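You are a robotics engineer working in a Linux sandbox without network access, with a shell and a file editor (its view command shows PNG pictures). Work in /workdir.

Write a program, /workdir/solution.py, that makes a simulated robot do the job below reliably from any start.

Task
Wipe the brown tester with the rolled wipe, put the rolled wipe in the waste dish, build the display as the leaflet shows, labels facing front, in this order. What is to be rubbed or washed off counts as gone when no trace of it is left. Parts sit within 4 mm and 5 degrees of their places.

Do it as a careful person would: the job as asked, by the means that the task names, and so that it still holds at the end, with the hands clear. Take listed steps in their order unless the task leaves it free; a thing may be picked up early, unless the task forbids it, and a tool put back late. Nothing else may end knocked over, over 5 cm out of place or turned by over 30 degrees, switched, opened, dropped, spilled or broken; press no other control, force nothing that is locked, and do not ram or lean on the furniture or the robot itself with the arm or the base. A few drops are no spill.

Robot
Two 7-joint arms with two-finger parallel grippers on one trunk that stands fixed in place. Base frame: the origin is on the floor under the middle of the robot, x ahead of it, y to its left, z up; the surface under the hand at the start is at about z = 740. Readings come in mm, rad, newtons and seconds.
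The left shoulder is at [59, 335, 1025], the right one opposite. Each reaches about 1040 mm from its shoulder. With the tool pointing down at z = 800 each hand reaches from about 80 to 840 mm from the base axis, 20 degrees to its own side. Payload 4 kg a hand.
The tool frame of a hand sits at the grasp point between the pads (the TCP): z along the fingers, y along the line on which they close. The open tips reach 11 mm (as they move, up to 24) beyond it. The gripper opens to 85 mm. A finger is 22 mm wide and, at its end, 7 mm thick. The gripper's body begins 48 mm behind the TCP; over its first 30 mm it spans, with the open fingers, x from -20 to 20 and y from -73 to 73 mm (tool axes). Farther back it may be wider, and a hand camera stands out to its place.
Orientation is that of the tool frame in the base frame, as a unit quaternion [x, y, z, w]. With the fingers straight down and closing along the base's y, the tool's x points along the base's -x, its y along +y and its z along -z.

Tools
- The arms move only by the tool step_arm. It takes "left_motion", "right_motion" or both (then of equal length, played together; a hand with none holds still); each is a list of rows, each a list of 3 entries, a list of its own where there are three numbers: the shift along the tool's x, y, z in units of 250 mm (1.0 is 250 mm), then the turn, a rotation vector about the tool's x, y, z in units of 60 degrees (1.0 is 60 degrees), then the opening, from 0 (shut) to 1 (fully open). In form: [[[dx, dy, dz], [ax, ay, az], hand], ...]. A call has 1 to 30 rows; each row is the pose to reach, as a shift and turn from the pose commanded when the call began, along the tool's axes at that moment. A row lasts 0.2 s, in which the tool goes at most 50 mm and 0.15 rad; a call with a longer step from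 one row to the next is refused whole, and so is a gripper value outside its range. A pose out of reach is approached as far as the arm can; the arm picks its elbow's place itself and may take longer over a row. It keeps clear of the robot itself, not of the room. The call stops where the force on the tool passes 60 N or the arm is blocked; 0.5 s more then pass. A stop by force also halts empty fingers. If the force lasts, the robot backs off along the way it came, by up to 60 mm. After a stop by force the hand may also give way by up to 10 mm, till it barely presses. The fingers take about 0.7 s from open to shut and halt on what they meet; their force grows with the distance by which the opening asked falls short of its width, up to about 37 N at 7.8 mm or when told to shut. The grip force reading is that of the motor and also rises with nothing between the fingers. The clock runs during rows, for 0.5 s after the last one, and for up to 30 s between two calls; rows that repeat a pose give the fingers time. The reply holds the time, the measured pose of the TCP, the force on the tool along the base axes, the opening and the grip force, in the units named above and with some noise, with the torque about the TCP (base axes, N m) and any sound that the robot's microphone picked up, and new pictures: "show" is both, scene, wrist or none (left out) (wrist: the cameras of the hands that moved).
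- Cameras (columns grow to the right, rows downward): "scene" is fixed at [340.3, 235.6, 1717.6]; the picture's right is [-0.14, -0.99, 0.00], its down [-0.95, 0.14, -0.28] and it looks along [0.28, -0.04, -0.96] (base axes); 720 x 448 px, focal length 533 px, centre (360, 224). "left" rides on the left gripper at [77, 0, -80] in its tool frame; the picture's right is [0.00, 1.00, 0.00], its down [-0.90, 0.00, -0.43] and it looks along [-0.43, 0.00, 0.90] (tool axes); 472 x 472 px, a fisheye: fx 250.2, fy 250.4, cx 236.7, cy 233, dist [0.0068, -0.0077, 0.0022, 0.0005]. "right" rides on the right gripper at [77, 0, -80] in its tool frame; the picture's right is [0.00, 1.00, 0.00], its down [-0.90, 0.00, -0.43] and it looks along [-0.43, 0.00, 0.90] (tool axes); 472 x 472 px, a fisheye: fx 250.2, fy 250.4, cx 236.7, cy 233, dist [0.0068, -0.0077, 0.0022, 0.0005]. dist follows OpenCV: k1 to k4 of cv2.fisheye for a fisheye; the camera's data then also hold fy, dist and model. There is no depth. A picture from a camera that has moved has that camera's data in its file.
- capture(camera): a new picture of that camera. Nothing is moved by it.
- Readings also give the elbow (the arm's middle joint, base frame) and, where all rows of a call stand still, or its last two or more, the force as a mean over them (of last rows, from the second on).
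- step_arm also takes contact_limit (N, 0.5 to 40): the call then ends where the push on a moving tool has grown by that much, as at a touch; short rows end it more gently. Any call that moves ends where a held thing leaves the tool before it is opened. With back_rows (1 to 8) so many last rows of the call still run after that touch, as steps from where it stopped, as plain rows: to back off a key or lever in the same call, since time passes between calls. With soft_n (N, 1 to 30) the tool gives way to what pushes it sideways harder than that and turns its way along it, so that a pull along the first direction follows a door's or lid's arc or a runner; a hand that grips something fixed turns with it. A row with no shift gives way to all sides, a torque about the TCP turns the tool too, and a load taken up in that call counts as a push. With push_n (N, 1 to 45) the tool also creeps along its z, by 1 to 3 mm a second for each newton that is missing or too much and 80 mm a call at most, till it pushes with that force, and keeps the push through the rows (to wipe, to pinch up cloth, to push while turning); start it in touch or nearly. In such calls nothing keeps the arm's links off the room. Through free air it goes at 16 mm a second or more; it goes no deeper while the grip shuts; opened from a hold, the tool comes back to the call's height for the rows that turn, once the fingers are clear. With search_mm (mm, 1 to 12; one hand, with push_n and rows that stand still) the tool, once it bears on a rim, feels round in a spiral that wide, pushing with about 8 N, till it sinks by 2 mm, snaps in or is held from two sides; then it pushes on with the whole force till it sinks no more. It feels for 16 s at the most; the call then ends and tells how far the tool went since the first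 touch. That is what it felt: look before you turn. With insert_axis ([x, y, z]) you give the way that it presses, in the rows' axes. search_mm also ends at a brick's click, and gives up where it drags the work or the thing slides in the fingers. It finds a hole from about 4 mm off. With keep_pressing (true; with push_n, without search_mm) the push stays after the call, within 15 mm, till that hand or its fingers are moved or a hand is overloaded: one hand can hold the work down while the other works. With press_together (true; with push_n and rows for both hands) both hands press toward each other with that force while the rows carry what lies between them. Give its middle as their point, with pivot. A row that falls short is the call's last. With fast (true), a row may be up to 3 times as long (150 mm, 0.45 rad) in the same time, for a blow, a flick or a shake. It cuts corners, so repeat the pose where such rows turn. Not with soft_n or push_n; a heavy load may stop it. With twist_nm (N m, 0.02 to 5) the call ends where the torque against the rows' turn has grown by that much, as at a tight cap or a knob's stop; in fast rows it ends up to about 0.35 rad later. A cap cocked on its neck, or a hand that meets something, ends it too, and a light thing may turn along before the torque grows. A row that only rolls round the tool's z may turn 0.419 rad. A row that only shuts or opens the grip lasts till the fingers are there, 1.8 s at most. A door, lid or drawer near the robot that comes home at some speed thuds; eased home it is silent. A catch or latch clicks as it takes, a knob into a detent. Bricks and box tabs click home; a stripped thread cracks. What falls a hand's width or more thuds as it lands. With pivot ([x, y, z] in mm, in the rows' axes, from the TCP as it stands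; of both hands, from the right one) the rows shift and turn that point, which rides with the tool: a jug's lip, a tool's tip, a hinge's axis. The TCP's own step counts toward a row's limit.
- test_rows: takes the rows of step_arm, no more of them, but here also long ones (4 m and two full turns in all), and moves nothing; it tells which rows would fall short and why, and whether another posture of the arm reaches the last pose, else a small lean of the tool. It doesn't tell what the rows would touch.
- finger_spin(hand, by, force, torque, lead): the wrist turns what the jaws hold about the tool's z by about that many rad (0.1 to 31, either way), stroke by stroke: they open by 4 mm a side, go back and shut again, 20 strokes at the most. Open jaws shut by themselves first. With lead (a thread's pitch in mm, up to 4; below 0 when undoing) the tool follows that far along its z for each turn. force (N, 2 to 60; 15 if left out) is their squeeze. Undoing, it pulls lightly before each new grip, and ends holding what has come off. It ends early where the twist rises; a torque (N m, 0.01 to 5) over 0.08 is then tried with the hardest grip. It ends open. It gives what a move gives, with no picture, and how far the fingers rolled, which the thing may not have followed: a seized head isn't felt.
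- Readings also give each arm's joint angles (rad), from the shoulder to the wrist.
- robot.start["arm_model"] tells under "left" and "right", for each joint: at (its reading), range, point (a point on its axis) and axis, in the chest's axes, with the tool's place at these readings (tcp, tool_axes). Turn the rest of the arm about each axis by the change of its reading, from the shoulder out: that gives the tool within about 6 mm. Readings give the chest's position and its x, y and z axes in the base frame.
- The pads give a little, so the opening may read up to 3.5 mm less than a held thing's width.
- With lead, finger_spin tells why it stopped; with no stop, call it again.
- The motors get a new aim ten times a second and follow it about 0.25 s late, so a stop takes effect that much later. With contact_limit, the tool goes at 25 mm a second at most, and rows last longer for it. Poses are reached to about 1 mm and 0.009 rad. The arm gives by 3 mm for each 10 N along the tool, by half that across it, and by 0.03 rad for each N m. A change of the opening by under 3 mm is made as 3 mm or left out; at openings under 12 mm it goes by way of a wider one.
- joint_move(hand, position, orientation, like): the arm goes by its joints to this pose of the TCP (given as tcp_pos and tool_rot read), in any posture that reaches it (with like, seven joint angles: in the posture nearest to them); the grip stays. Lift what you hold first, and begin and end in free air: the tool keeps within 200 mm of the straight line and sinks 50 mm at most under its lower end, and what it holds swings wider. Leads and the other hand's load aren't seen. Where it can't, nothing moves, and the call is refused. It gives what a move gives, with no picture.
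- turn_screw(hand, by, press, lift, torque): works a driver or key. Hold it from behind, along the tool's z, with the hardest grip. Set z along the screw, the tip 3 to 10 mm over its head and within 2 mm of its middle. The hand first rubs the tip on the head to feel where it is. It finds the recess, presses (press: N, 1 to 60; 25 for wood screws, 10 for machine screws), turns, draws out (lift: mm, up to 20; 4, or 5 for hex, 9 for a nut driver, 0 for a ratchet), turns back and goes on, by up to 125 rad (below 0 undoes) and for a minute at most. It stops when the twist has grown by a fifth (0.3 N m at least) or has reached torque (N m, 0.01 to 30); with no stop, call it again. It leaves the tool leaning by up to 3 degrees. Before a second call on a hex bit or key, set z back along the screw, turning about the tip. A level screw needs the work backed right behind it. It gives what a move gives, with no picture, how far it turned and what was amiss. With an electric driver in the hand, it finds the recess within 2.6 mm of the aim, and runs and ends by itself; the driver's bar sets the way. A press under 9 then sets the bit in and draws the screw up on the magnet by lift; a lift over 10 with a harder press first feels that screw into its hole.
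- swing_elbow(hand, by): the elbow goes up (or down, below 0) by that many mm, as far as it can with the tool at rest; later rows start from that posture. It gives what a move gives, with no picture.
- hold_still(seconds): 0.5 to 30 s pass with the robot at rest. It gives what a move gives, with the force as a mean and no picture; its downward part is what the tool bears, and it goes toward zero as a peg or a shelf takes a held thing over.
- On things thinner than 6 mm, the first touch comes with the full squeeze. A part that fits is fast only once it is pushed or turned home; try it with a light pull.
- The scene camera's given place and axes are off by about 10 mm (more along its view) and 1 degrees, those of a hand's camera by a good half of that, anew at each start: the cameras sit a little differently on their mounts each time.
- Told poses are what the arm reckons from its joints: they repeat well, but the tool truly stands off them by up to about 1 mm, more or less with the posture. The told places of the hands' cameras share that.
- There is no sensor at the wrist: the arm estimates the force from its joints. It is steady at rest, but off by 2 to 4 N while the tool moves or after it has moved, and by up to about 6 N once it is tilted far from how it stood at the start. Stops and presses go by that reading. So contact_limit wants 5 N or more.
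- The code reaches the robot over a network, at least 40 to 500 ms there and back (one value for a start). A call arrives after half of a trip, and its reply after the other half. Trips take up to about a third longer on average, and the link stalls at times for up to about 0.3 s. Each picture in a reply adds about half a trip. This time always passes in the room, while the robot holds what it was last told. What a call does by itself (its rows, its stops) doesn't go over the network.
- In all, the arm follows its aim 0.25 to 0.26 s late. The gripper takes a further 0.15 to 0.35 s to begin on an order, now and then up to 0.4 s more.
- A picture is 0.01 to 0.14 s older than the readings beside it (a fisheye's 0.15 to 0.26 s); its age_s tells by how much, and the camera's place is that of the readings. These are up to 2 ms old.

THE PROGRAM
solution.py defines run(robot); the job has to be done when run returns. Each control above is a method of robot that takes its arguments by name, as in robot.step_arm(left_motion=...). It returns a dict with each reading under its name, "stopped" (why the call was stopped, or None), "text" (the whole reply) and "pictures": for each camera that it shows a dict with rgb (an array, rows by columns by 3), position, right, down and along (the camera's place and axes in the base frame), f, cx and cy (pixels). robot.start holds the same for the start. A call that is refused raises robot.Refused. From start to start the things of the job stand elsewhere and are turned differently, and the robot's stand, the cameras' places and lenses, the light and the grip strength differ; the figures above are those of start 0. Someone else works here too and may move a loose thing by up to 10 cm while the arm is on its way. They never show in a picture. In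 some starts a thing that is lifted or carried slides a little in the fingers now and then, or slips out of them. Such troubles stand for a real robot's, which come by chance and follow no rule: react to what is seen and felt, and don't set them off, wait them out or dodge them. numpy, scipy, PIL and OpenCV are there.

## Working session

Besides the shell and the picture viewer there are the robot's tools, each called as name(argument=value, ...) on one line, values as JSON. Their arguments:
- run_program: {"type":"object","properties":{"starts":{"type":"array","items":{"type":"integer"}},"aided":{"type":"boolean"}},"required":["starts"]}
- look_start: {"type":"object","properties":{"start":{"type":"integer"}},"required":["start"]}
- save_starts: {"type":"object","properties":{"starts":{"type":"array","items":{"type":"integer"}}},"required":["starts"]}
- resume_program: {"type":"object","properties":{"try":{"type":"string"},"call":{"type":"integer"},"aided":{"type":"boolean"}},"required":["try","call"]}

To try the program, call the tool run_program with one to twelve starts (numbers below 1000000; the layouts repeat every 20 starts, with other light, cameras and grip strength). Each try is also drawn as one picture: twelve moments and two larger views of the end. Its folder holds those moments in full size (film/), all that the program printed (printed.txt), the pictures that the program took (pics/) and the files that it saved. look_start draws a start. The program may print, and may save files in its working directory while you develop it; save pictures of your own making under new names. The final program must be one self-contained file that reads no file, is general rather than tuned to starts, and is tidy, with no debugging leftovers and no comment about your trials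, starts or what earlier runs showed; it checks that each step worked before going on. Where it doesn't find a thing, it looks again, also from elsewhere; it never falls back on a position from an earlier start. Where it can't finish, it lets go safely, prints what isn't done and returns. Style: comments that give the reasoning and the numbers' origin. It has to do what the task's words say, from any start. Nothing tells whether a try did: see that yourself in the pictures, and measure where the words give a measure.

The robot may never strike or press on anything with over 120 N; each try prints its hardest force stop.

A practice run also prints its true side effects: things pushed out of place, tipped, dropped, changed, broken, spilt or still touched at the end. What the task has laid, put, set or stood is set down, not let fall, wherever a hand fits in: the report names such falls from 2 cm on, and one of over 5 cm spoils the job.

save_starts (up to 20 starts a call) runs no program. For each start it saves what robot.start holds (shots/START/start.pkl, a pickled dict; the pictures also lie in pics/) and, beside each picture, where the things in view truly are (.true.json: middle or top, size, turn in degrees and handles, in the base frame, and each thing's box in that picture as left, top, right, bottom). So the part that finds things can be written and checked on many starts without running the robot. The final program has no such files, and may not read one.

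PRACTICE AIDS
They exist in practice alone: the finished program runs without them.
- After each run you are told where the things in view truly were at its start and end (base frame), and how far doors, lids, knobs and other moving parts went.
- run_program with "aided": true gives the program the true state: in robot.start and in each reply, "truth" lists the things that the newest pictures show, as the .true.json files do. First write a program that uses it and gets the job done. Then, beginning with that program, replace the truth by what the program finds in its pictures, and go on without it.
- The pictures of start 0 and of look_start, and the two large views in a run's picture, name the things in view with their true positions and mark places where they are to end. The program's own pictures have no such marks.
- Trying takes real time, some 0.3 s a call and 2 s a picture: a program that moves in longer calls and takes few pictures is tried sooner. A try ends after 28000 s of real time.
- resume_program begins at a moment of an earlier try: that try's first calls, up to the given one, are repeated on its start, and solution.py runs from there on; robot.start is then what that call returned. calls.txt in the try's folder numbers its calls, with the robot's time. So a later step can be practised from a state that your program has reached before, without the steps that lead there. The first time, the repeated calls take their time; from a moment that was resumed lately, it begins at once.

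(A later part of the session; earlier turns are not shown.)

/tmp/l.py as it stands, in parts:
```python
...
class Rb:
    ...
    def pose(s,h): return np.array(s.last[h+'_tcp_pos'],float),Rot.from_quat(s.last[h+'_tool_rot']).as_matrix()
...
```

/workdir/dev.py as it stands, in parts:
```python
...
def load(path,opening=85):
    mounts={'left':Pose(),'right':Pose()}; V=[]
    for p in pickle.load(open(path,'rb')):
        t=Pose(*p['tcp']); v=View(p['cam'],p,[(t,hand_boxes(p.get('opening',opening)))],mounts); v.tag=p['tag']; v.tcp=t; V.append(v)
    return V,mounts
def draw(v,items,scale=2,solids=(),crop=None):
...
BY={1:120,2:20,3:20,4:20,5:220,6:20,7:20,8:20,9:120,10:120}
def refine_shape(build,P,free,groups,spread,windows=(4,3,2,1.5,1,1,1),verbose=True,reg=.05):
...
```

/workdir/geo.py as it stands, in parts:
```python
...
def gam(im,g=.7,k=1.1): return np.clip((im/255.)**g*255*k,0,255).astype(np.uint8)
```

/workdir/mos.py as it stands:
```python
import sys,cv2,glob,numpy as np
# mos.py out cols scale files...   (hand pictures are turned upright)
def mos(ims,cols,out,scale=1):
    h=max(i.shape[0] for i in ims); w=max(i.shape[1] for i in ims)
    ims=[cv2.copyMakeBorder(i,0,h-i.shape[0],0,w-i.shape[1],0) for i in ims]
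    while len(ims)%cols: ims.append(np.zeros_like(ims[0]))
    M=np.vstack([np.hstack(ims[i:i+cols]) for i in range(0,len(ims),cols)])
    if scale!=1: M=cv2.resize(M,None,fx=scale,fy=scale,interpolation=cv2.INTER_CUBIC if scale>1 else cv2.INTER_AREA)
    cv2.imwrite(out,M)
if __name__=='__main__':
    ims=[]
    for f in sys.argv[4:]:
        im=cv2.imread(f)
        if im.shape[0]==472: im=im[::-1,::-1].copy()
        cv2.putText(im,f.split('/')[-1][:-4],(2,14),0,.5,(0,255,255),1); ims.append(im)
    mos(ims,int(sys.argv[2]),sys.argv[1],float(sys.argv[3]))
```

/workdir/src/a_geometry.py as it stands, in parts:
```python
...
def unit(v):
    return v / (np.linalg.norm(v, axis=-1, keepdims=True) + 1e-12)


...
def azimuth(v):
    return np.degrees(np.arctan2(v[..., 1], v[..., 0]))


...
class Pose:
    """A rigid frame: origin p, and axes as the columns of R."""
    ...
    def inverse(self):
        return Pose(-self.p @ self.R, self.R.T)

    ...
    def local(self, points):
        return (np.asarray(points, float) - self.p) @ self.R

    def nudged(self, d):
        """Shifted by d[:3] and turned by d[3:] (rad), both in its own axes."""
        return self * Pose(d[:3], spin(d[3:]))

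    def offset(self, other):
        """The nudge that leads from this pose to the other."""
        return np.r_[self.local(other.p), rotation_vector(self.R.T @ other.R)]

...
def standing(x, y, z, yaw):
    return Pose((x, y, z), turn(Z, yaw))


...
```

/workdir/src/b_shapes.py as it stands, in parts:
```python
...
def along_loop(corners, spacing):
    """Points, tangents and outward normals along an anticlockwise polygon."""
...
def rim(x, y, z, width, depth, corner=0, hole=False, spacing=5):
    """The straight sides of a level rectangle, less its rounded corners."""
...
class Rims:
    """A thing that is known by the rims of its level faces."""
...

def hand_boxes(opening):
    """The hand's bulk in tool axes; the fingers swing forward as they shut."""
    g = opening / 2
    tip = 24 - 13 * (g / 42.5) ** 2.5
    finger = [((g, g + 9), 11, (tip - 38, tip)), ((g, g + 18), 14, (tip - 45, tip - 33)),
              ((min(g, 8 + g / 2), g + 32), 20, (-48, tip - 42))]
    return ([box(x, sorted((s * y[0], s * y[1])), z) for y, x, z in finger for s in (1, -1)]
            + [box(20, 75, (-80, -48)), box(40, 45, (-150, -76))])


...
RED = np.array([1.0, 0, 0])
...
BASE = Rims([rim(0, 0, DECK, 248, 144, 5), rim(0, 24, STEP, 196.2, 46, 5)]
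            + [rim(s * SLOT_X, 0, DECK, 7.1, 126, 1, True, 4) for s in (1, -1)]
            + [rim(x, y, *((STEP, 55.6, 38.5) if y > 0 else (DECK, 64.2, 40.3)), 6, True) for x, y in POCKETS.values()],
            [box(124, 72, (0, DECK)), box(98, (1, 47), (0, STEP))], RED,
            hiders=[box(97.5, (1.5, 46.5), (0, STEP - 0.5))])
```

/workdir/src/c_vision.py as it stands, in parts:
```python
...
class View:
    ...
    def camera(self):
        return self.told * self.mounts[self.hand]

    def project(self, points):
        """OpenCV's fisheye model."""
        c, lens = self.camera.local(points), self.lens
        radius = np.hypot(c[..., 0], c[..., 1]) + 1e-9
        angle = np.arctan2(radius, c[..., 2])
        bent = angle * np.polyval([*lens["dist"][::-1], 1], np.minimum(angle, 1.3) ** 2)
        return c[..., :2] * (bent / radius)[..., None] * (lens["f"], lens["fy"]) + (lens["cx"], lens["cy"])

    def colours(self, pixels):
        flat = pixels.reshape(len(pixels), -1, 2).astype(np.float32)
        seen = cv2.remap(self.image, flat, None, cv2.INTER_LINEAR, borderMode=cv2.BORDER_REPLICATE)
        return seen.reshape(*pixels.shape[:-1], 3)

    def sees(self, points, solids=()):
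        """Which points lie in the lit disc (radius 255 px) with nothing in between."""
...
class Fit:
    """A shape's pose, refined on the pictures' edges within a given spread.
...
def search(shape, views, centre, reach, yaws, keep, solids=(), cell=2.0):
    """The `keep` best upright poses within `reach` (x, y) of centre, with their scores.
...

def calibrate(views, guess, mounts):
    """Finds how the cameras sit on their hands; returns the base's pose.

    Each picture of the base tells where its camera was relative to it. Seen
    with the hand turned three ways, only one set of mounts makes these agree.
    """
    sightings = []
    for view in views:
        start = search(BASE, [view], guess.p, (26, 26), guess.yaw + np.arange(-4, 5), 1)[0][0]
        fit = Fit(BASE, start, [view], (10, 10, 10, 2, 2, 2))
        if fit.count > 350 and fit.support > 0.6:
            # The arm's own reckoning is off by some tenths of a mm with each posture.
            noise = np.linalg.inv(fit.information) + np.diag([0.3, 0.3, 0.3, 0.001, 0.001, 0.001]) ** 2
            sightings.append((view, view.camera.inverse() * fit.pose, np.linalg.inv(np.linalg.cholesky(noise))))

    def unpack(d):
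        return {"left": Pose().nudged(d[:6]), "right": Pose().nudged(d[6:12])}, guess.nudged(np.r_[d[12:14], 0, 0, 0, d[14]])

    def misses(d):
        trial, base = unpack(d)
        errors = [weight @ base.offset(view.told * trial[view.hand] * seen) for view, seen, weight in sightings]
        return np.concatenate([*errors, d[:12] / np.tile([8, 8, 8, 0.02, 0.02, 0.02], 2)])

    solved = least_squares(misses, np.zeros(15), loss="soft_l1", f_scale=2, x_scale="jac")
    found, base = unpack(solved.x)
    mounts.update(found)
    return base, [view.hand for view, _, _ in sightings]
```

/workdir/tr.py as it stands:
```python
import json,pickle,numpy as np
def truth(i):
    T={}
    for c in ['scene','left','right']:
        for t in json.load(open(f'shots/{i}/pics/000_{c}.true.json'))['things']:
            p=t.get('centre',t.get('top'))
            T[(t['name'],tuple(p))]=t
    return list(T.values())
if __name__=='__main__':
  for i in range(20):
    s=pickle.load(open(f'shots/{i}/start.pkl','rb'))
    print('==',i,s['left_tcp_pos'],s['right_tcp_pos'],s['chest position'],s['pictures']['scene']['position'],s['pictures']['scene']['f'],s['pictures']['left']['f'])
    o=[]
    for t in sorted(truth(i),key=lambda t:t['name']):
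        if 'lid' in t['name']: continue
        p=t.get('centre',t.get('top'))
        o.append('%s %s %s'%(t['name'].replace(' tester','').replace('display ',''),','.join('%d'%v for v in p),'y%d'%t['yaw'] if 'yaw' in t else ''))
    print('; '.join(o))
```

```bash
cd /workdir && python3 - <<'E'
s=open('src/c_vision.py').read()
i=s.index('def calibrate')
s=s[:i]+'''def calibrate(views, guess):
    """How one camera sits on its hand, and where that arm sees the base.

    Each picture of the base tells where the camera was relative to it. With
    the hand turned several ways, only one mount makes all of them agree.
    """
    sightings = []
    for view in views:
        start = search(BASE, [view], guess.p, (26, 26), guess.yaw + np.arange(-4, 5), 1)[0][0]
        fit = Fit(BASE, start, [view], (10, 10, 10, 2, 2, 2))
        if fit.count > 350 and fit.support > 0.6:
            # The arm's own reckoning is off by some tenths of a mm with each posture.
            noise = np.linalg.inv(fit.information) + np.diag([0.2, 0.2, 0.2, 0.0005, 0.0005, 0.0005]) ** 2
            sightings.append((view.told, view.camera.inverse() * fit.pose, np.linalg.inv(np.linalg.cholesky(noise))))

    def unpack(d):
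        return Pose().nudged(d[:6]), guess.nudged(np.r_[d[6:8], 0, 0, 0, d[8]])

    def misses(d):
        mount, base = unpack(d)
        errors = [weight @ base.offset(told * mount * seen) for told, seen, weight in sightings]
        return np.concatenate([*errors, d[:6] / [8, 8, 8, 0.02, 0.02, 0.02], d[6:] / 100])

    solved = least_squares(misses, np.zeros(9), loss="soft_l1", f_scale=2, x_scale="jac")
    return *unpack(solved.x), len(sightings)
'''
open('src/c_vision.py','w').write(s)
s=open('src/b_shapes.py').read()
i=s.index('def hand_boxes')
s=s[:i]+'''class Plate:
    """A flat part, from its outline (x, z) and its thickness."""

    def __init__(self, corners, thickness, boxes, shade):
        self.thickness, self.boxes, self.shade, self.hiders = thickness, boxes, shade, ()
        self.edges = np.insert(along_loop(np.array(corners, float), 4), 1, 0, axis=2)

    def outline(self, eye):
        """An edge is on the outline where the eye sees just one of its two faces."""
        points, tangents, outward = self.edges
        parts = []
        for face in (Y, -Y):
            edge = points + face * self.thickness / 2
            shows = ((eye - edge) @ face > 0) != (((eye - edge) * outward).sum(1) > 0)
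            parts.append(np.stack([edge, tangents, outward + face])[:, shows])
        return np.concatenate(parts, 1)

    def level_edges(self):
        top = self.edges[0, self.edges[2, :, 2] > 0.99][::2]
        sides = np.repeat([Y, -Y], len(top), 0)
        return np.tile(top, (2, 1)) + sides * self.thickness / 2, sides


class Oval:
    """A bottle: rows of height, half width and half depth of its oval sections."""

    def __init__(self, rows, squareness, boxes, shade=None):
        self.rows, self.power, self.boxes, self.shade, self.hiders = np.array(rows, float), squareness, boxes, shade, ()
        self.height = self.rows[-1, 0]
        levels = np.unique(np.r_[self.rows[:, 0], np.arange(2, self.height, 3)])
        self.skin = self.surface(levels[:, None], np.arange(0, 360, 7.5))
        around = np.roll(self.skin, -1, 1) - np.roll(self.skin, 1, 1)
        self.normals = unit(np.cross(around, np.gradient(self.skin, axis=0)))
        self.normals[0], self.normals[-1] = -Z, Z

    def halves(self, z):
        return [np.interp(z, self.rows[:, 0], self.rows[:, k]) for k in (1, 2)]

    def surface(self, z, degrees):
        (a, b), c, s = self.halves(z), np.cos(np.radians(degrees)), np.sin(np.radians(degrees))
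        radius = (np.abs(c) ** self.power + np.abs(s) ** self.power) ** (-1 / self.power)
        return np.stack(np.broadcast_arrays(a * radius * c, b * radius * s, z), -1)

    def outline(self, eye):
        """The outline runs where the skin turns away from the eye."""
        facing = (unit(eye - self.skin) * self.normals).sum(-1)
        grid = np.concatenate([self.skin, self.normals, facing[..., None]], -1)
        pairs = np.concatenate([np.stack([grid, np.roll(grid, 1, 1)]).reshape(2, -1, 7),
                                np.stack([grid[:-1], grid[1:]]).reshape(2, -1, 7)], 1)
        a, b = pairs[:, pairs[0, :, 6] * pairs[1, :, 6] < 0]
        crossing = a + (b - a) * (a[:, 6] / (a[:, 6] - b[:, 6]))[:, None]
        points, normals = crossing[:, :3], crossing[:, 3:6]
        ahead = points[:, None] + unit(eye - points)[:, None] * np.arange(4, 130, 5)[:, None]
        width, depth = self.halves(ahead[..., 2])
        inside = np.abs(ahead[..., 0] / width) ** self.power + np.abs(ahead[..., 1] / depth) ** self.power < 0.9
        clear = ~(inside & (ahead[..., 2] > 0) & (ahead[..., 2] < self.height)).any(1)
        return np.stack([points, unit(np.cross(normals, eye - points)), normals])[:, clear]

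    def level_edges(self):
        ring = self.surface(self.height - 4, np.arange(0, 360, 10))
        return ring, np.cross(np.roll(ring, -1, 0) - np.roll(ring, 1, 0), Z)


'''+s[i:]
open('src/b_shapes.py','w').write(s)
E
cat >> dev.py <<'E'
from tr import truth
BY[1]=170
def calibrated(i,run='016'):
    V,M=load(f'runs/{run}_start{i}/pics.pkl'); f=f'v/mount{run}_{i}.pkl'
    import os
    if not os.path.exists(f):
        pickle.dump({h:(lambda m:(m[0].p,m[0].R,m[1].p))(calibrate([v for v in V if v.hand==h],standing(625,BY[i%20],740,-90))) for h in M},open(f,'wb'))
    for h,m in pickle.load(open(f,'rb')).items():
        M[h]=Pose(*m[:2])
        for v in V:
            if v.hand==h: v.told=v.told+(np.array([625,BY[i%20],740])-m[2])
    return V
def things(i):
    o={}
    for t in truth(i):
        if 'centre' not in t or 'lid' in t['name']: continue
        n=t['name'].split()[-1 if 'tester' not in t['name'] and 'header' not in t['name'] else 0]
        if n=='wipe':
            c=np.array(t['own_corners']); o[n]=standing(*t['centre'][:2],748,azimuth(c[1]+c[2]-c[0]-c[3])); continue
        if n in o: n+='2'
        o[n]=standing(*t['centre'][:2],t['foot_top_z'][0],t['yaw'])
    return o
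def rect(v,pose,xr,zr,res=4,plane='xz',at=0):
    a=np.arange(xr[0],xr[1],1/res)[None,:,None]; b=np.arange(zr[1],zr[0],-1/res)[:,None,None]
    P={'xz':a*X+b*Z+at*Y,'xy':a*X+b*Y+at*Z,'yz':a*Y+b*Z+at*X}[plane]
    return gam(cv2.remap(np.ascontiguousarray(v.lens['rgb'][...,::-1]),v.project(pose.at(P)).astype(np.float32),None,cv2.INTER_CUBIC))
from geo import grid
E
cat > t5.py <<'E'
from dev import *
# best side-on views of tall testers, face and end
C=[]
for i in range(1,11):
    V=calibrated(i); T=things(i)
    for n in('pink','teal','orange','grey'):
        for v in V:
            e=T[n].local(v.camera.p); pts=T[n].at([[x,0,z] for x in(-25,25) for z in(0,70,145)])
            if v.sees(pts,[(T[m],[box(26,17,(0,140))]) for m in('pink','teal','orange','grey','brown') if m!=n]).all():
                d=e-[0,0,70]; C.append((n,np.linalg.norm(d),unit(d),v,T[n]))
ims=[]
for grp in(('pink','teal','orange'),('grey',)):
  for k,pl in((1,'xz'),(0,'yz')):
    c=sorted([c for c in C if c[0] in grp],key=lambda c:c[1]/abs(c[2][k])**4)[:3 if len(grp)>1 else 2]
    for n,d,u,v,t in c: print(n,d,u); ims.append(grid(rect(v,t,(-35,35),(-5,155),5,pl),(-35,35),(-5,155),5))
mos(ims,5,'v/a.png')
E
python3 t5.py
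```

```text
orange 419.3606510609971 [-0.07 -0.74  0.67]
teal 393.2325311965411 [-0.18  0.72  0.67]
teal 348.53609411502384 [ 0.14 -0.69  0.71]
orange 396.97626912893634 [ 0.76 -0.05  0.65]
teal 349.57278057980477 [0.7  0.41 0.59]
pink 346.6692291171954 [-0.65 -0.02  0.76]
grey 341.9512587726063 [-0.1  -0.65  0.76]
grey 362.34367172551583 [-0.21  0.62  0.76]
grey 359.98318911061176 [-0.68  0.01  0.74]
grey 388.626105181001 [-0.66 -0.3   0.69]
```

View /workdir/v/a.png

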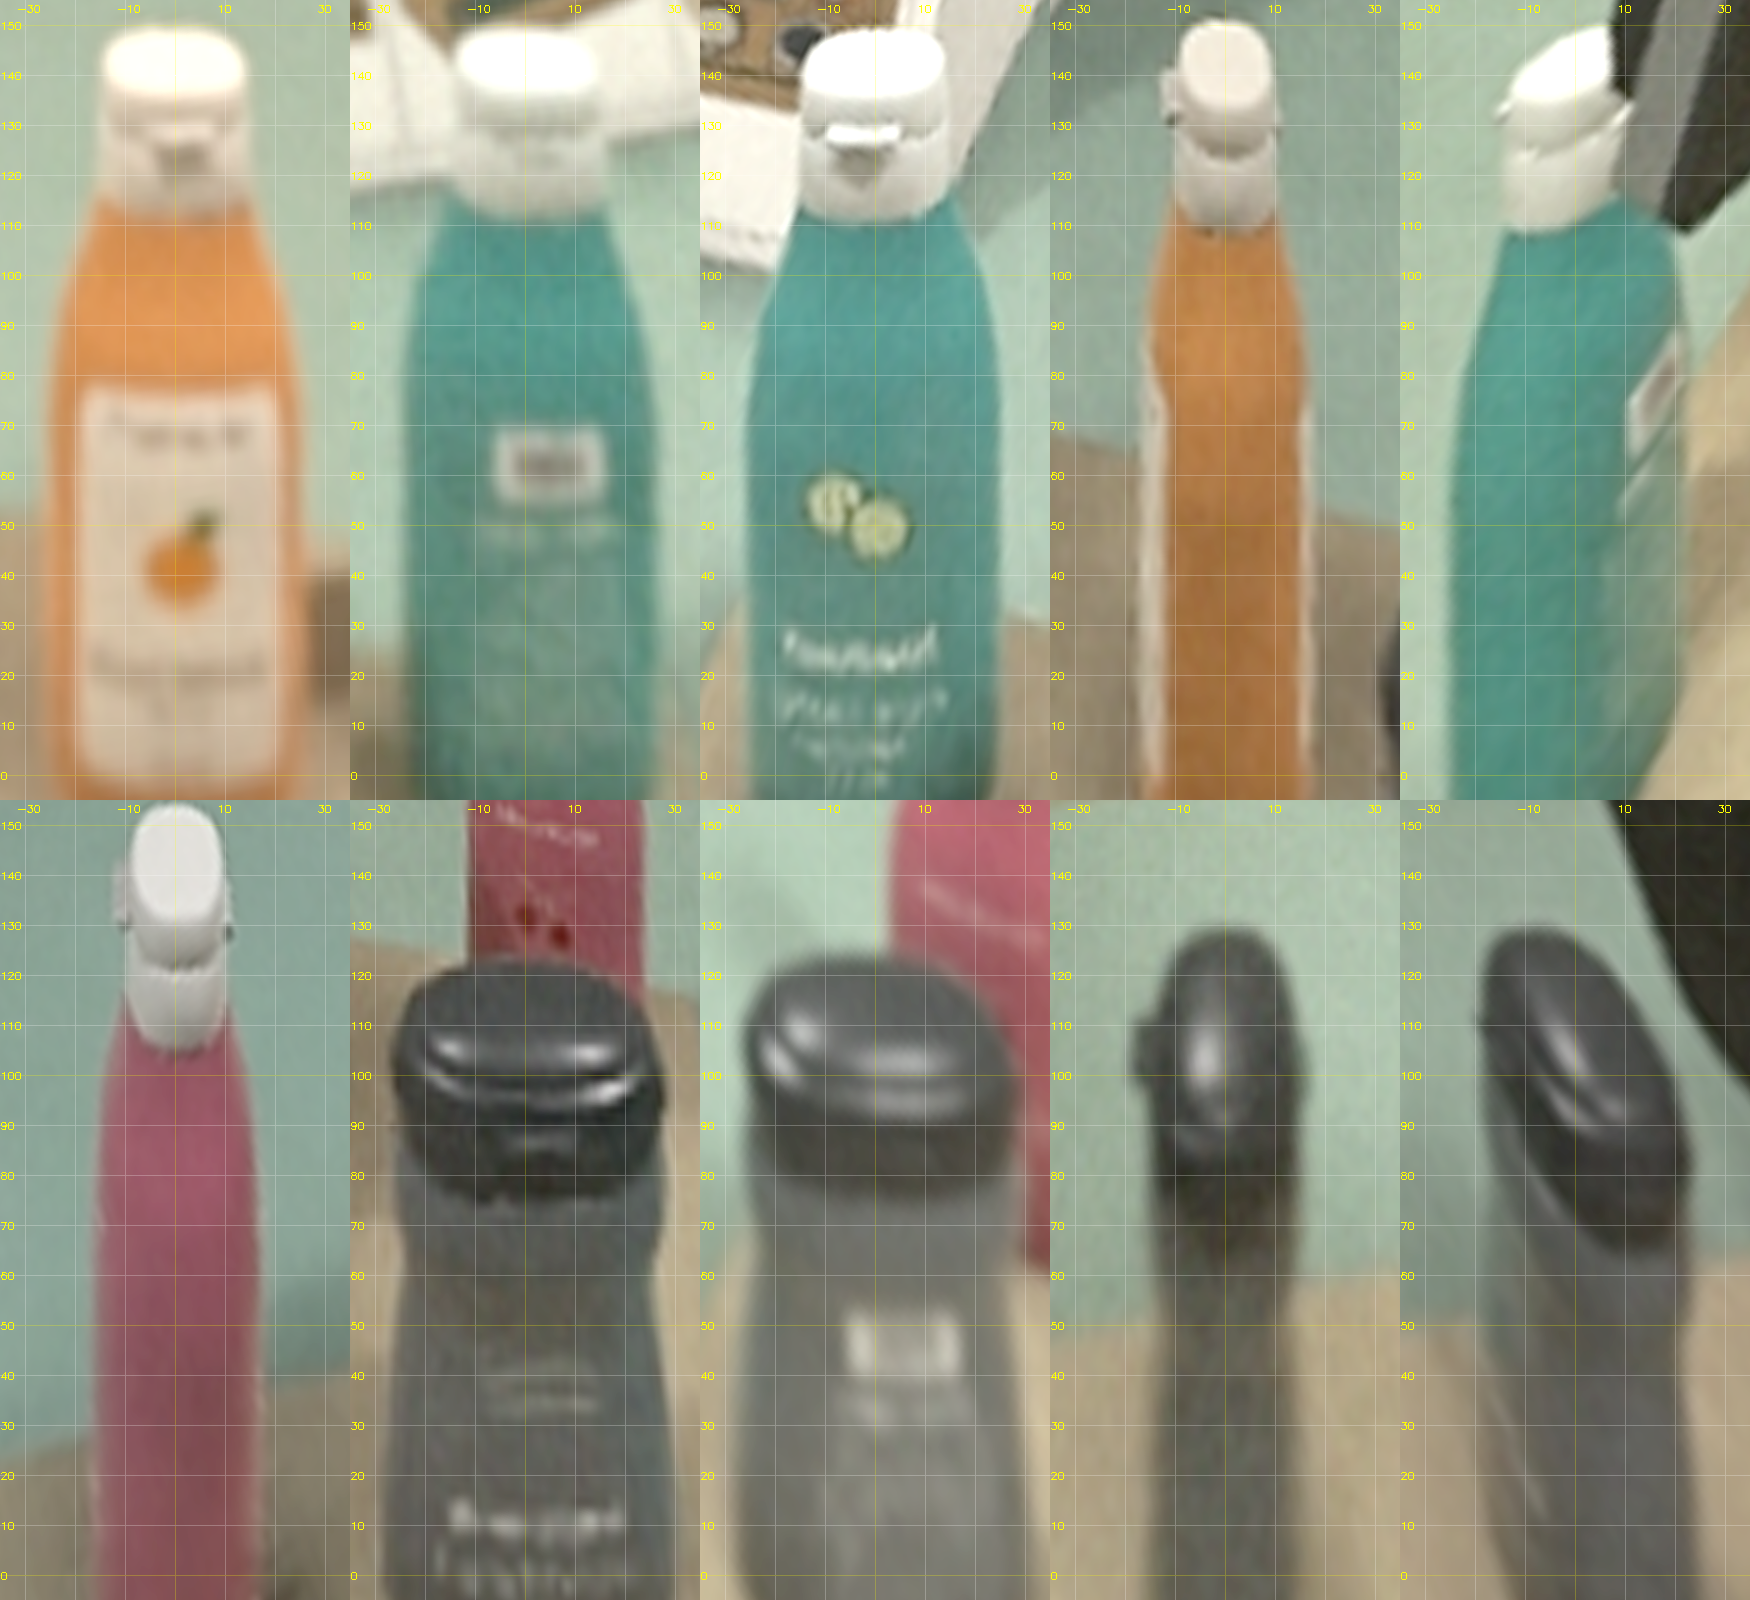

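```bash
cd /workdir && cat > t6.py <<'E'
from dev import *
D={i:(calibrated(i),things(i)) for i in range(1,11)}
BB={'pink':[box(25,16,(0,105)),box(17,12,(100,143))],'grey':[box(29,17,(0,117))]}
def sol(T,n): return [(T[m],BB['grey' if m in('grey','brown') else 'pink']) for m in('pink','teal','orange','grey','brown') if m!=n]
def groups(names): return [[T[n],[v for v in V if v.hand=='right' and np.linalg.norm(v.camera.p-T[n].p)<480],sol(T,n)] for V,T in D.values() for n in names]
ZT=[0,4,20,50,75,88,100,110,118,134]
def tall(P): return Oval([(z,P[f'a{z}'],P[f'b{z}']) for z in ZT]+[(140,P['a140'],P['b140']),(P['h'],P['a140']-2.5,P['b140']-2.5)],P['n'],[])
P=dict(h=142.5,n=2.5,a140=14.5,b140=9.6)
for z,a in zip(ZT,[23,25.4,25.4,25.4,25.4,24,21,17.5,15,15]): P[f'a{z}']=a; P[f'b{z}']=a*.65
G=groups(['pink','teal','orange']); P=refine_shape(tall,P,list(P),G,[.4,.4,.3,.05,.05,.4],windows=(2,1.5,1,1,1),reg=1)
ims=[draw(v,[(tall(P),g[3])],4,g[2],150) for g in G[:2] for v in g[1][:6]]
ZS=[0,4,20,35,50,63,75,85,100,108]
def short(P): return Oval([(z,P[f'a{z}'],P[f'b{z}']) for z in ZS]+[(113,P['a113'],P['b113']),(P['h'],P['ah'],P['bh'])],P['n'],[])
P=dict(h=116.5,n=2.5,a113=24,b113=13,ah=18,bh=8)
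for z,a in zip(ZS,[27,29,29.3,27.5,25,23.5,25,27.3,27.3,27]): P[f'a{z}']=a; P[f'b{z}']=a*.58
G=groups(['grey','brown']); P=refine_shape(short,P,list(P),G,[.4,.4,.3,.05,.05,.4],windows=(2,1.5,1,1,1),reg=1)
ims+=[draw(v,[(short(P),g[3])],4,g[2],150) for g in G[:2] for v in g[1][:6]]
mos(ims,6,'v/a.png')
E
time python3 t6.py
```

```text
2 support 0.640 step 3.20
1.5 support 0.706 step 0.21
1 support 0.711 step 0.10
1 support 0.712 step 0.09
1 support 0.711 step 0.07
{'h': 145.74, 'n': 2.51, 'a140': 14.31, 'b140': 9.72, 'a0': 21.81, 'b0': 14.07, 'a4': 24.2, 'b4': 16.04, 'a20': 24.56, 'b20': 16.93, 'a50': 24.79, 'b50': 16.51, 'a75': 24.88, 'b75': 16.29, 'a88': 23.37, 'b88': 15.49, 'a100': 19.89, 'b100': 13.39, 'a110': 16.64, 'b110': 11.24, 'a118': 15.31, 'b118': 9.94, 'a134': 14.39, 'b134': 9.57}
sd [0.14 0.01 0.05 0.07 0.2  0.08 0.07 0.06 0.08 0.09 0.07 0.09 0.06 0.07 0.06 0.05 0.07 0.08 0.06 0.1  0.06 0.06 0.06 0.08]
2 support 0.596 step 1.18
1.5 support 0.658 step 0.45
1 support 0.670 step 0.79
1 support 0.676 step 0.88
1 support 0.677 step 0.93
{'h': 113.33, 'n': 2.5, 'a113': 22.24, 'b113': 12.25, 'ah': 16.23, 'bh': 6.92, 'a0': 26.62, 'b0': 15.65, 'a4': 28.72, 'b4': 16.85, 'a20': 28.86, 'b20': 16.0, 'a35': 28.03, 'b35': 15.49, 'a50': 26.43, 'b50': 14.76, 'a63': 25.23, 'b63': 14.23, 'a75': 26.38, 'b75': 14.96, 'a85': 27.5, 'b85': 16.04, 'a100': 26.96, 'b100': 15.31, 'a108': 25.67, 'b108': 14.91}
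sd [0.77 0.02 0.21 0.08 0.96 0.96 0.07 0.07 0.06 0.06 0.11 0.08 0.1  0.08 0.07 0.09 0.1  0.06 0.08 0.07 0.06 0.06 0.08 0.07 0.06 0.05]
real	0m21.914s
user	0m21.747s
sys	0m0.404s
```

View /workdir/v/a.png

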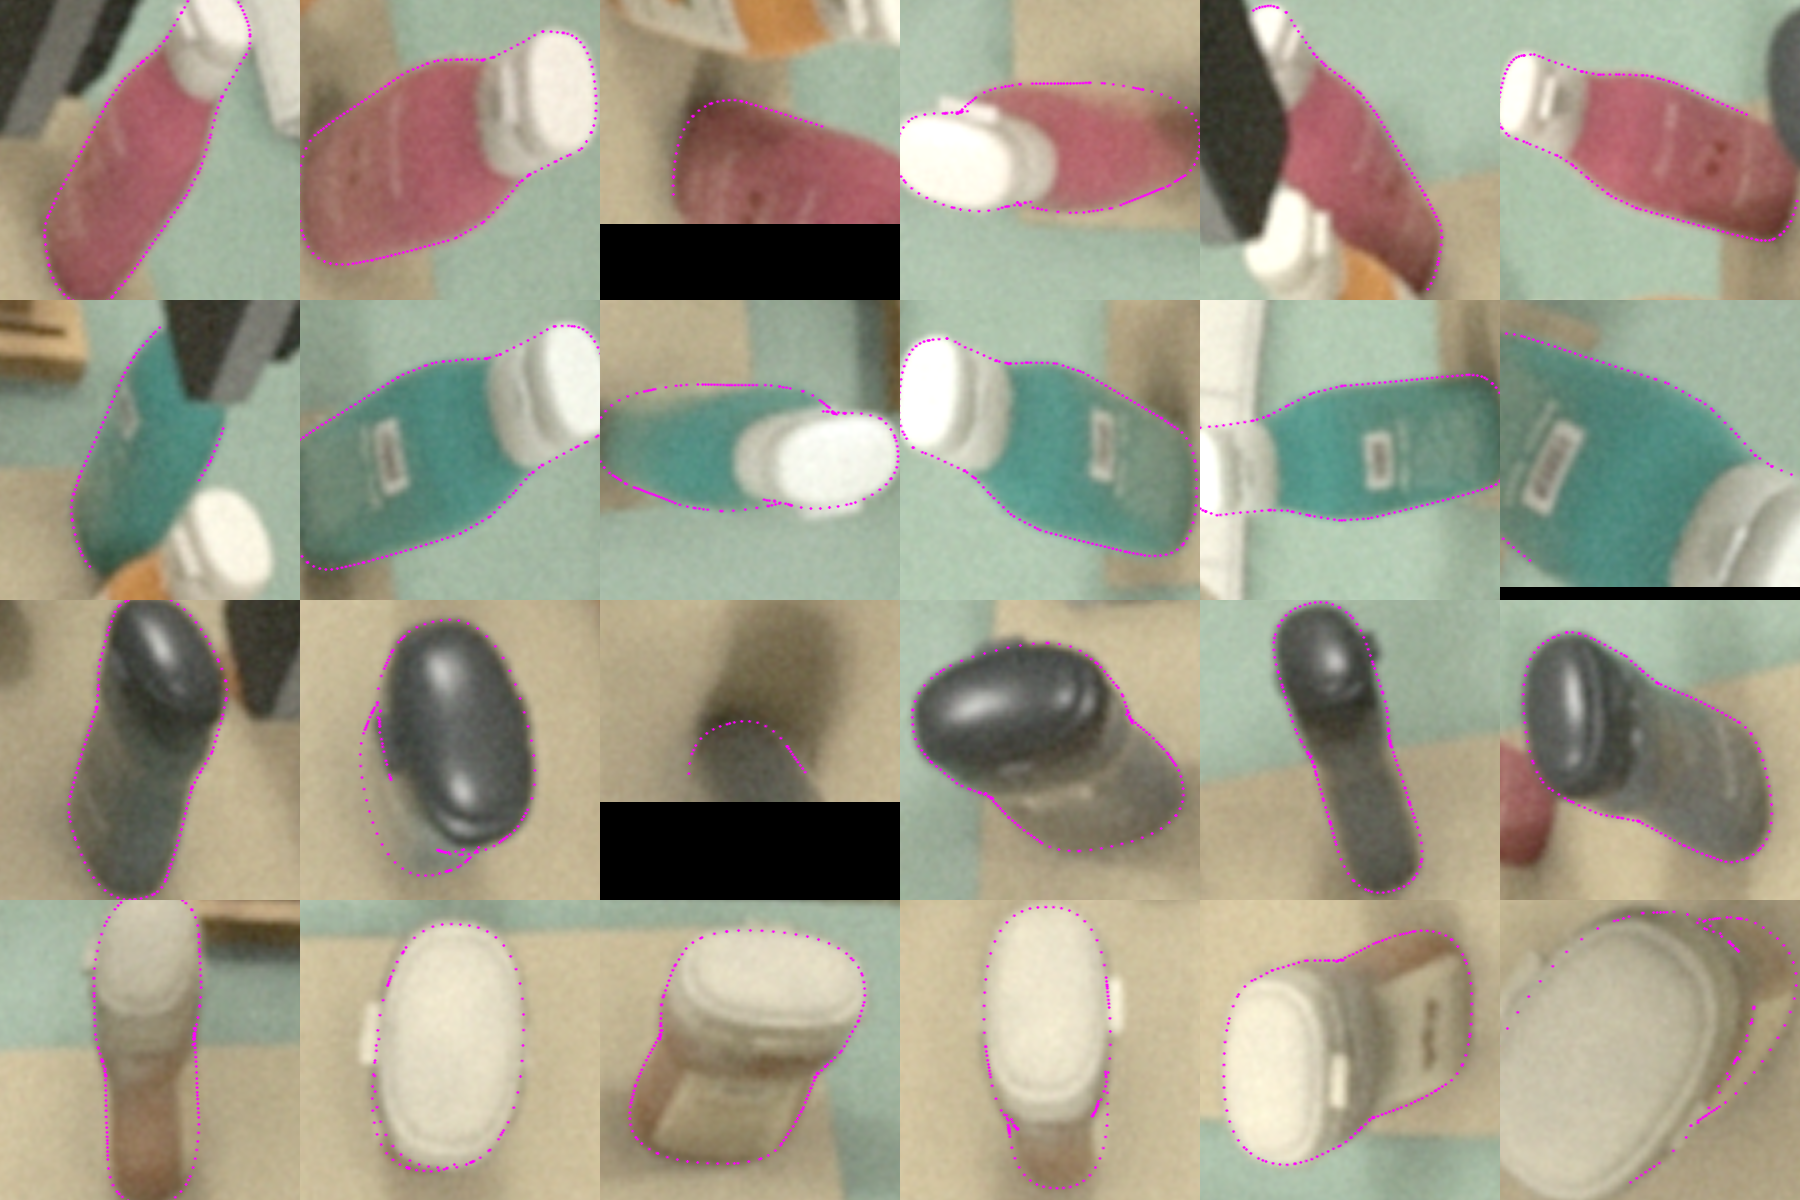

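```bash
cd /workdir && cat >> src/b_shapes.py <<'E'

TALL = Oval([(0, 22, 14.2), (4, 24.3, 16.1), (20, 24.8, 16.6), (75, 24.9, 16.3), (88, 23.4, 15.5), (100, 19.9, 13.4),
             (110, 16.6, 11.2), (118, 15.2, 10), (134, 14.4, 9.6), (141, 14.1, 9.5), (144, 12.8, 8.2)], 2.5,
            [box(25, 16.5, (0, 100)), box(20, 13.5, (100, 116)), box(15, 11, (116, 144))])
SHORT = Oval([(0, 26.6, 15.6), (4, 28.8, 16.8), (20, 28.9, 16.4), (35, 28, 15.7), (50, 26.4, 14.8), (63, 25.2, 14.2),
              (75, 26.4, 15), (85, 27.5, 16), (100, 27, 15.4), (108, 25.7, 14.9), (113, 22.2, 12.2), (116, 12, 6)], 2.5,
             [box(29, 17, (0, 116))])
E
cat > t7.py <<'E'
from dev import *
D={i:(calibrated(i),things(i)) for i in range(1,11)}
def cheek(P): return Plate([(-62+P['c'],0),(62-P['c'],0),(62,P['c']),(62,125),(P['x1'],125),(P['x0'],P['h0']),(-62,P['h0']),(-62,P['c'])],6,[box((-62,-27),3,(0,45)),box((-27,4),3,(0,85)),box((4,62),3,(0,125))],None)
P=dict(c=3,x1=35,x0=-27,h0=45); CH=cheek(P)
HD=Plate([(-122,0),(122,0),(122,115),(-122,115)],4,[box(122,2,(0,115))],-RED)
RL=Plate([(-122,0),(122,0),(122,32),(-122,32)],4,[box(122,2,(0,32))],-RED)
def dish(P): return Rims([rim(0,0,P['z'],P['w'],P['d'],12)],[box(80,35,(0,28))],None)
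DS=dish(dict(z=28,w=160,d=70))
def wipe(P): 
    o=Oval([(0,P['a']-2,P['b']-2),(2,P['a'],P['b']),(P['l']-2,P['a'],P['b']),(P['l'],P['a']-2,P['b']-2)],P['n'],[]); return o
SH=dict(cheek=CH,cheek2=CH,header=HD,rail=RL,dish=DS)
def sol(T,n): return [(T[m],SH[m].boxes) for m in SH if m!=n and m in T]
def groups(names): return [[T[n],[v for v in V if v.hand=='left' and np.linalg.norm(v.camera.p-T[n].p)<480],sol(T,n)] for V,T in D.values() for n in names if n in T]
if __name__=='__main__':
    G=groups(['cheek','cheek2']); P=refine_shape(cheek,P,['x1','x0','h0'],G,[1,1,.3,1,.05,.5],windows=(2,1.5,1,1),reg=1)
    ims=[draw(v,[(cheek(P),g[3])],3,g[2],150) for g in G[:1] for v in g[1][:6]]
    G=groups(['dish']); P=refine_shape(dish,dict(z=28,w=160,d=70),['z','w','d'],G,[1,1,.01,.05,.05,.5],windows=(2,1.5,1,1),reg=1)
    ims+=[draw(v,[(dish(P),g[3])],2,g[2],150) for g in G[:1] for v in g[1][:6]]
    k=np.array([1,1,1,57.3,57.3,57.3])
    for n in ('header','rail','cheek'):
        for g in groups([n]):
            f=Fit(SH[n],g[0],g[1],[3,3,1,3,.3,2],g[2]); print(n,g[0].offset(f.pose)*k,round(f.support,2),f.count)
    ims+=[grid(rect(V[j],T['wipe'],(-75,75),(-37,37),2,'xy',10),(-75,75),(-37,37),2) for V,T in [D[1],D[3]] for j in (0,1,3)]
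    mos(ims,6,'v/a.png')
E
time python3 t7.py
```

```text
2 support 0.650 step 1.21
1.5 support 0.674 step 1.16
1 support 0.681 step 0.43
1 support 0.682 step 0.16
{'x1': 34.62, 'x0': -29.96, 'h0': 45.56}
sd [0.12 0.17 0.16]
2 support 0.667 step 0.62
1.5 support 0.714 step 0.46
1 support 0.743 step 0.32
1 support 0.765 step 0.32
{'z': 26.38, 'w': 159.06, 'd': 68.39}
sd [0.15 0.19 0.11]
header [-0.12  3.78 -0.06  3.31  0.08  0.37] 0.82 782
header [ 0.54  4.66 -0.25  3.68 -0.21 -0.71] 0.78 787
header [-0.07  4.25 -0.06  3.39 -0.11  0.02] 0.81 889
header [-0.02  4.12  0.44  3.66 -0.07 -0.61] 0.83 839
header [-0.29  4.69  0.62  3.61  0.02 -0.05] 0.83 764
header [ 0.04  4.29  0.43  3.47 -0.17 -0.5 ] 0.78 982
header [ 0.04  4.27  0.22  3.33 -0.13 -0.49] 0.78 976
header [ 0.64  4.26 -0.02  3.4  -0.03  0.31] 0.79 817
header [ 0.6   4.07 -0.25  3.43 -0.17 -0.31] 0.82 776
header [ 0.06  4.04 -0.22  3.15  0.02  0.05] 0.83 732
rail [-0.08 -0.13 -0.23 -0.27 -0.06  0.3 ] 0.71 766
rail [-0.25  1.98 -0.89  2.19 -0.17 -0.59] 0.65 877
rail [0.16 0.27 0.04 0.41 0.01 0.14] 0.73 870
rail [-0.4   0.53  0.08  1.07 -0.1  -0.6 ] 0.77 885
rail [-0.91  0.94 -0.14  0.45  0.03 -0.04] 0.73 750
rail [ 0.76  0.47  0.72  0.61 -0.07 -0.33] 0.77 889
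rail [ 0.27 -0.52  0.08 -0.65  0.1  -0.36] 0.7 879
rail [ 0.59  0.1  -0.1   0.73 -0.12  0.34] 0.69 771
rail [-0.2   0.79 -0.24  1.82 -0.18 -0.3 ] 0.6 889
rail [ 0.29  0.83  0.6   1.02 -0.09 -0.05] 0.78 856
cheek [ 0.07  0.36  1.16 -0.08  0.01  0.24] 0.73 549
cheek [ 0.73  0.53  1.08 -0.03  0.02 -0.5 ] 0.67 591
cheek [ 0.18 -0.52  0.78 -0.35  0.1  -0.07] 0.69 615
cheek [ 0.19  0.88  1.25  0.05  0.04 -0.49] 0.7 595
cheek [-0.33  0.47  1.44  0.07  0.02 -0.11] 0.69 505
cheek [ 0.46  1.12  1.55  0.22 -0.06 -0.34] 0.71 686
cheek [ 0.17  0.6   1.23 -0.16 -0.02 -0.54] 0.66 643
cheek [ 0.04  0.01  0.68 -0.18  0.05  0.17] 0.7 581
cheek [ 0.07 -0.02  1.16 -0.15 -0.08 -0.31] 0.7 563
cheek [ 0.26  0.08  0.9  -0.13  0.04 -0.16] 0.77 538
real	0m4.228s
user	0m4.091s
sys	0m0.352s
```

View /workdir/v/a.png

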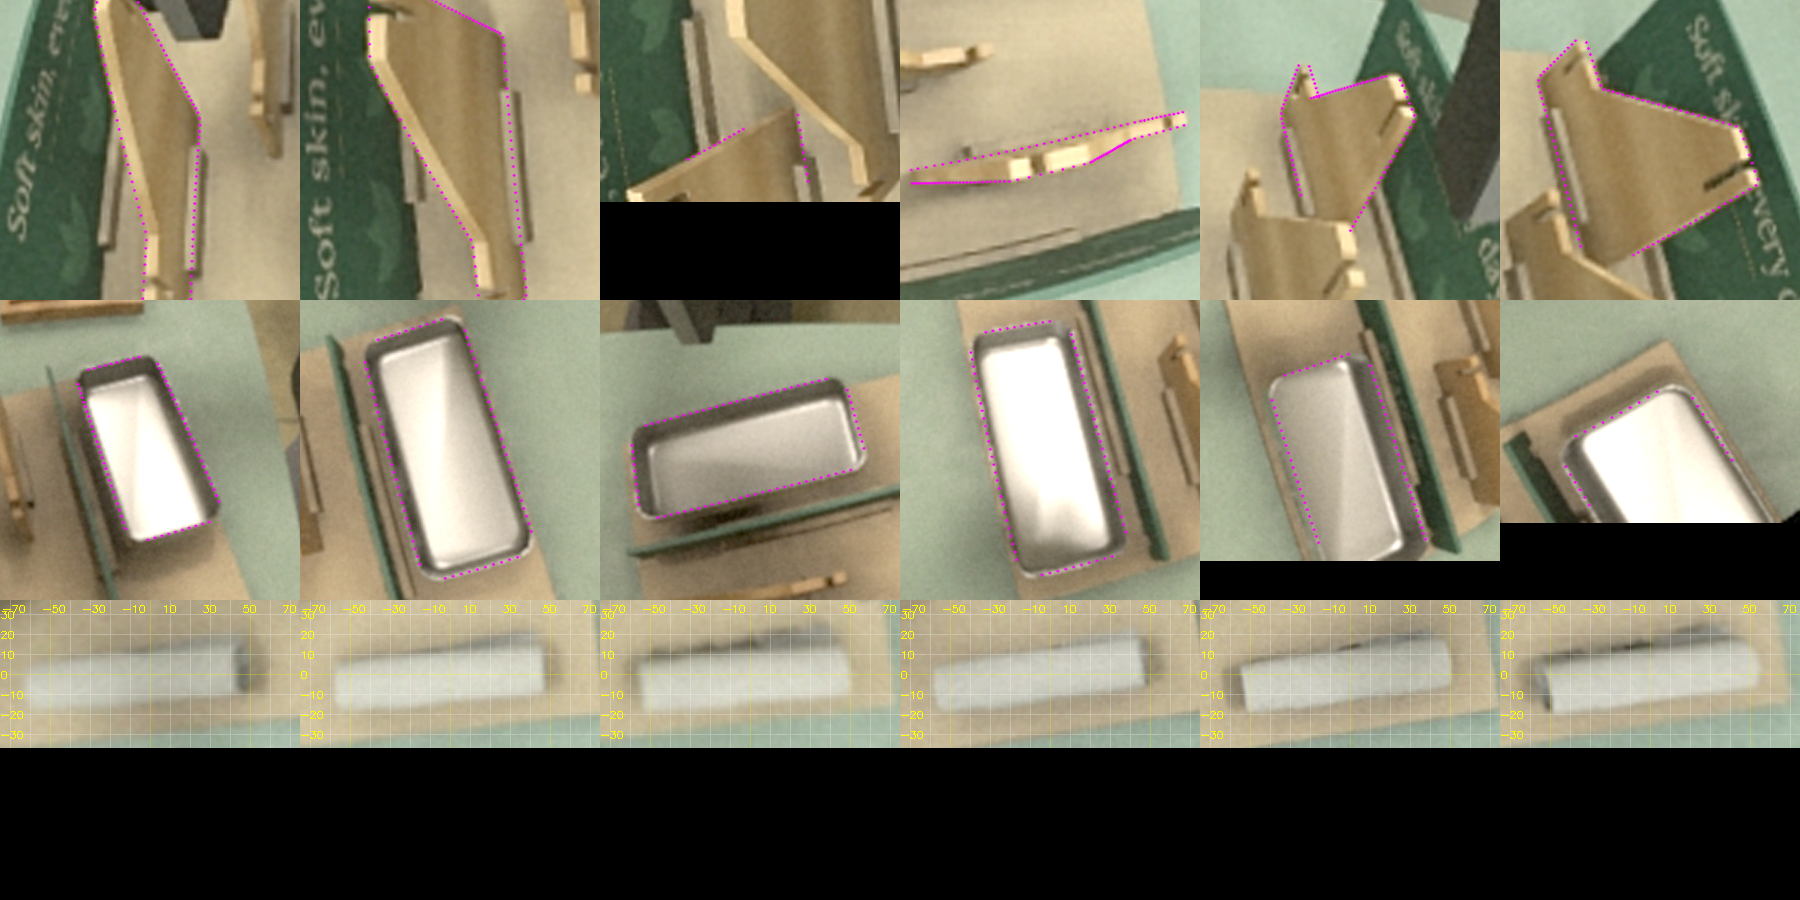

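```bash
cd /workdir && cat > t8.py <<'E'
from dev import *
D={i:(calibrated(i),things(i)) for i in range(1,11)}
SH=dict(pink=TALL,teal=TALL,orange=TALL,grey=SHORT,brown=SHORT); ims=[]
for n,sh in SH.items():
    z=np.arange(145,0,-.5)[:,None]; a=np.arange(180,540,1.); S=sh.surface(np.minimum(z,sh.height),a); N=unit(np.cross(np.gradient(S,axis=1),-np.gradient(S,axis=0)+1e-6*Z)); acc=0; W=1e-9
    for V,T in D.values():
        sol=[(T[m],SH[m].boxes) for m in SH if m!=n]; vs=[v for v in V if v.hand=='right']
        pose=Fit(sh,T[n],vs,[1,1,.3,.05,.05,1],sol).pose
        for v in vs:
            e=pose.local(v.camera.p)-S; c=np.maximum((unit(e)*N).sum(-1),0); w=(c*300/np.linalg.norm(e,axis=-1))**6*v.sees(pose.at(S),sol)
            col=v.colours(v.project(pose.at(S))); acc=acc+col*w[...,None]/np.median(v.image[250:,100:380][...,0])*0+col*w[...,None]; W=W+w
    im=gam(np.clip(acc/W[...,None],0,255).astype(np.uint8)[...,::-1]).copy(); im=cv2.resize(im,None,fx=1.6,fy=2)
    for zz in range(0,141,10): cv2.putText(im,str(zz),(0,int((145-zz)*4)+4),0,.4,(0,255,255),1)
    ims.append(im)
mos(ims,3,'v/a.png')
E
time python3 t8.py
```

```text
real	0m55.588s
user	0m53.010s
sys	0m2.973s
```

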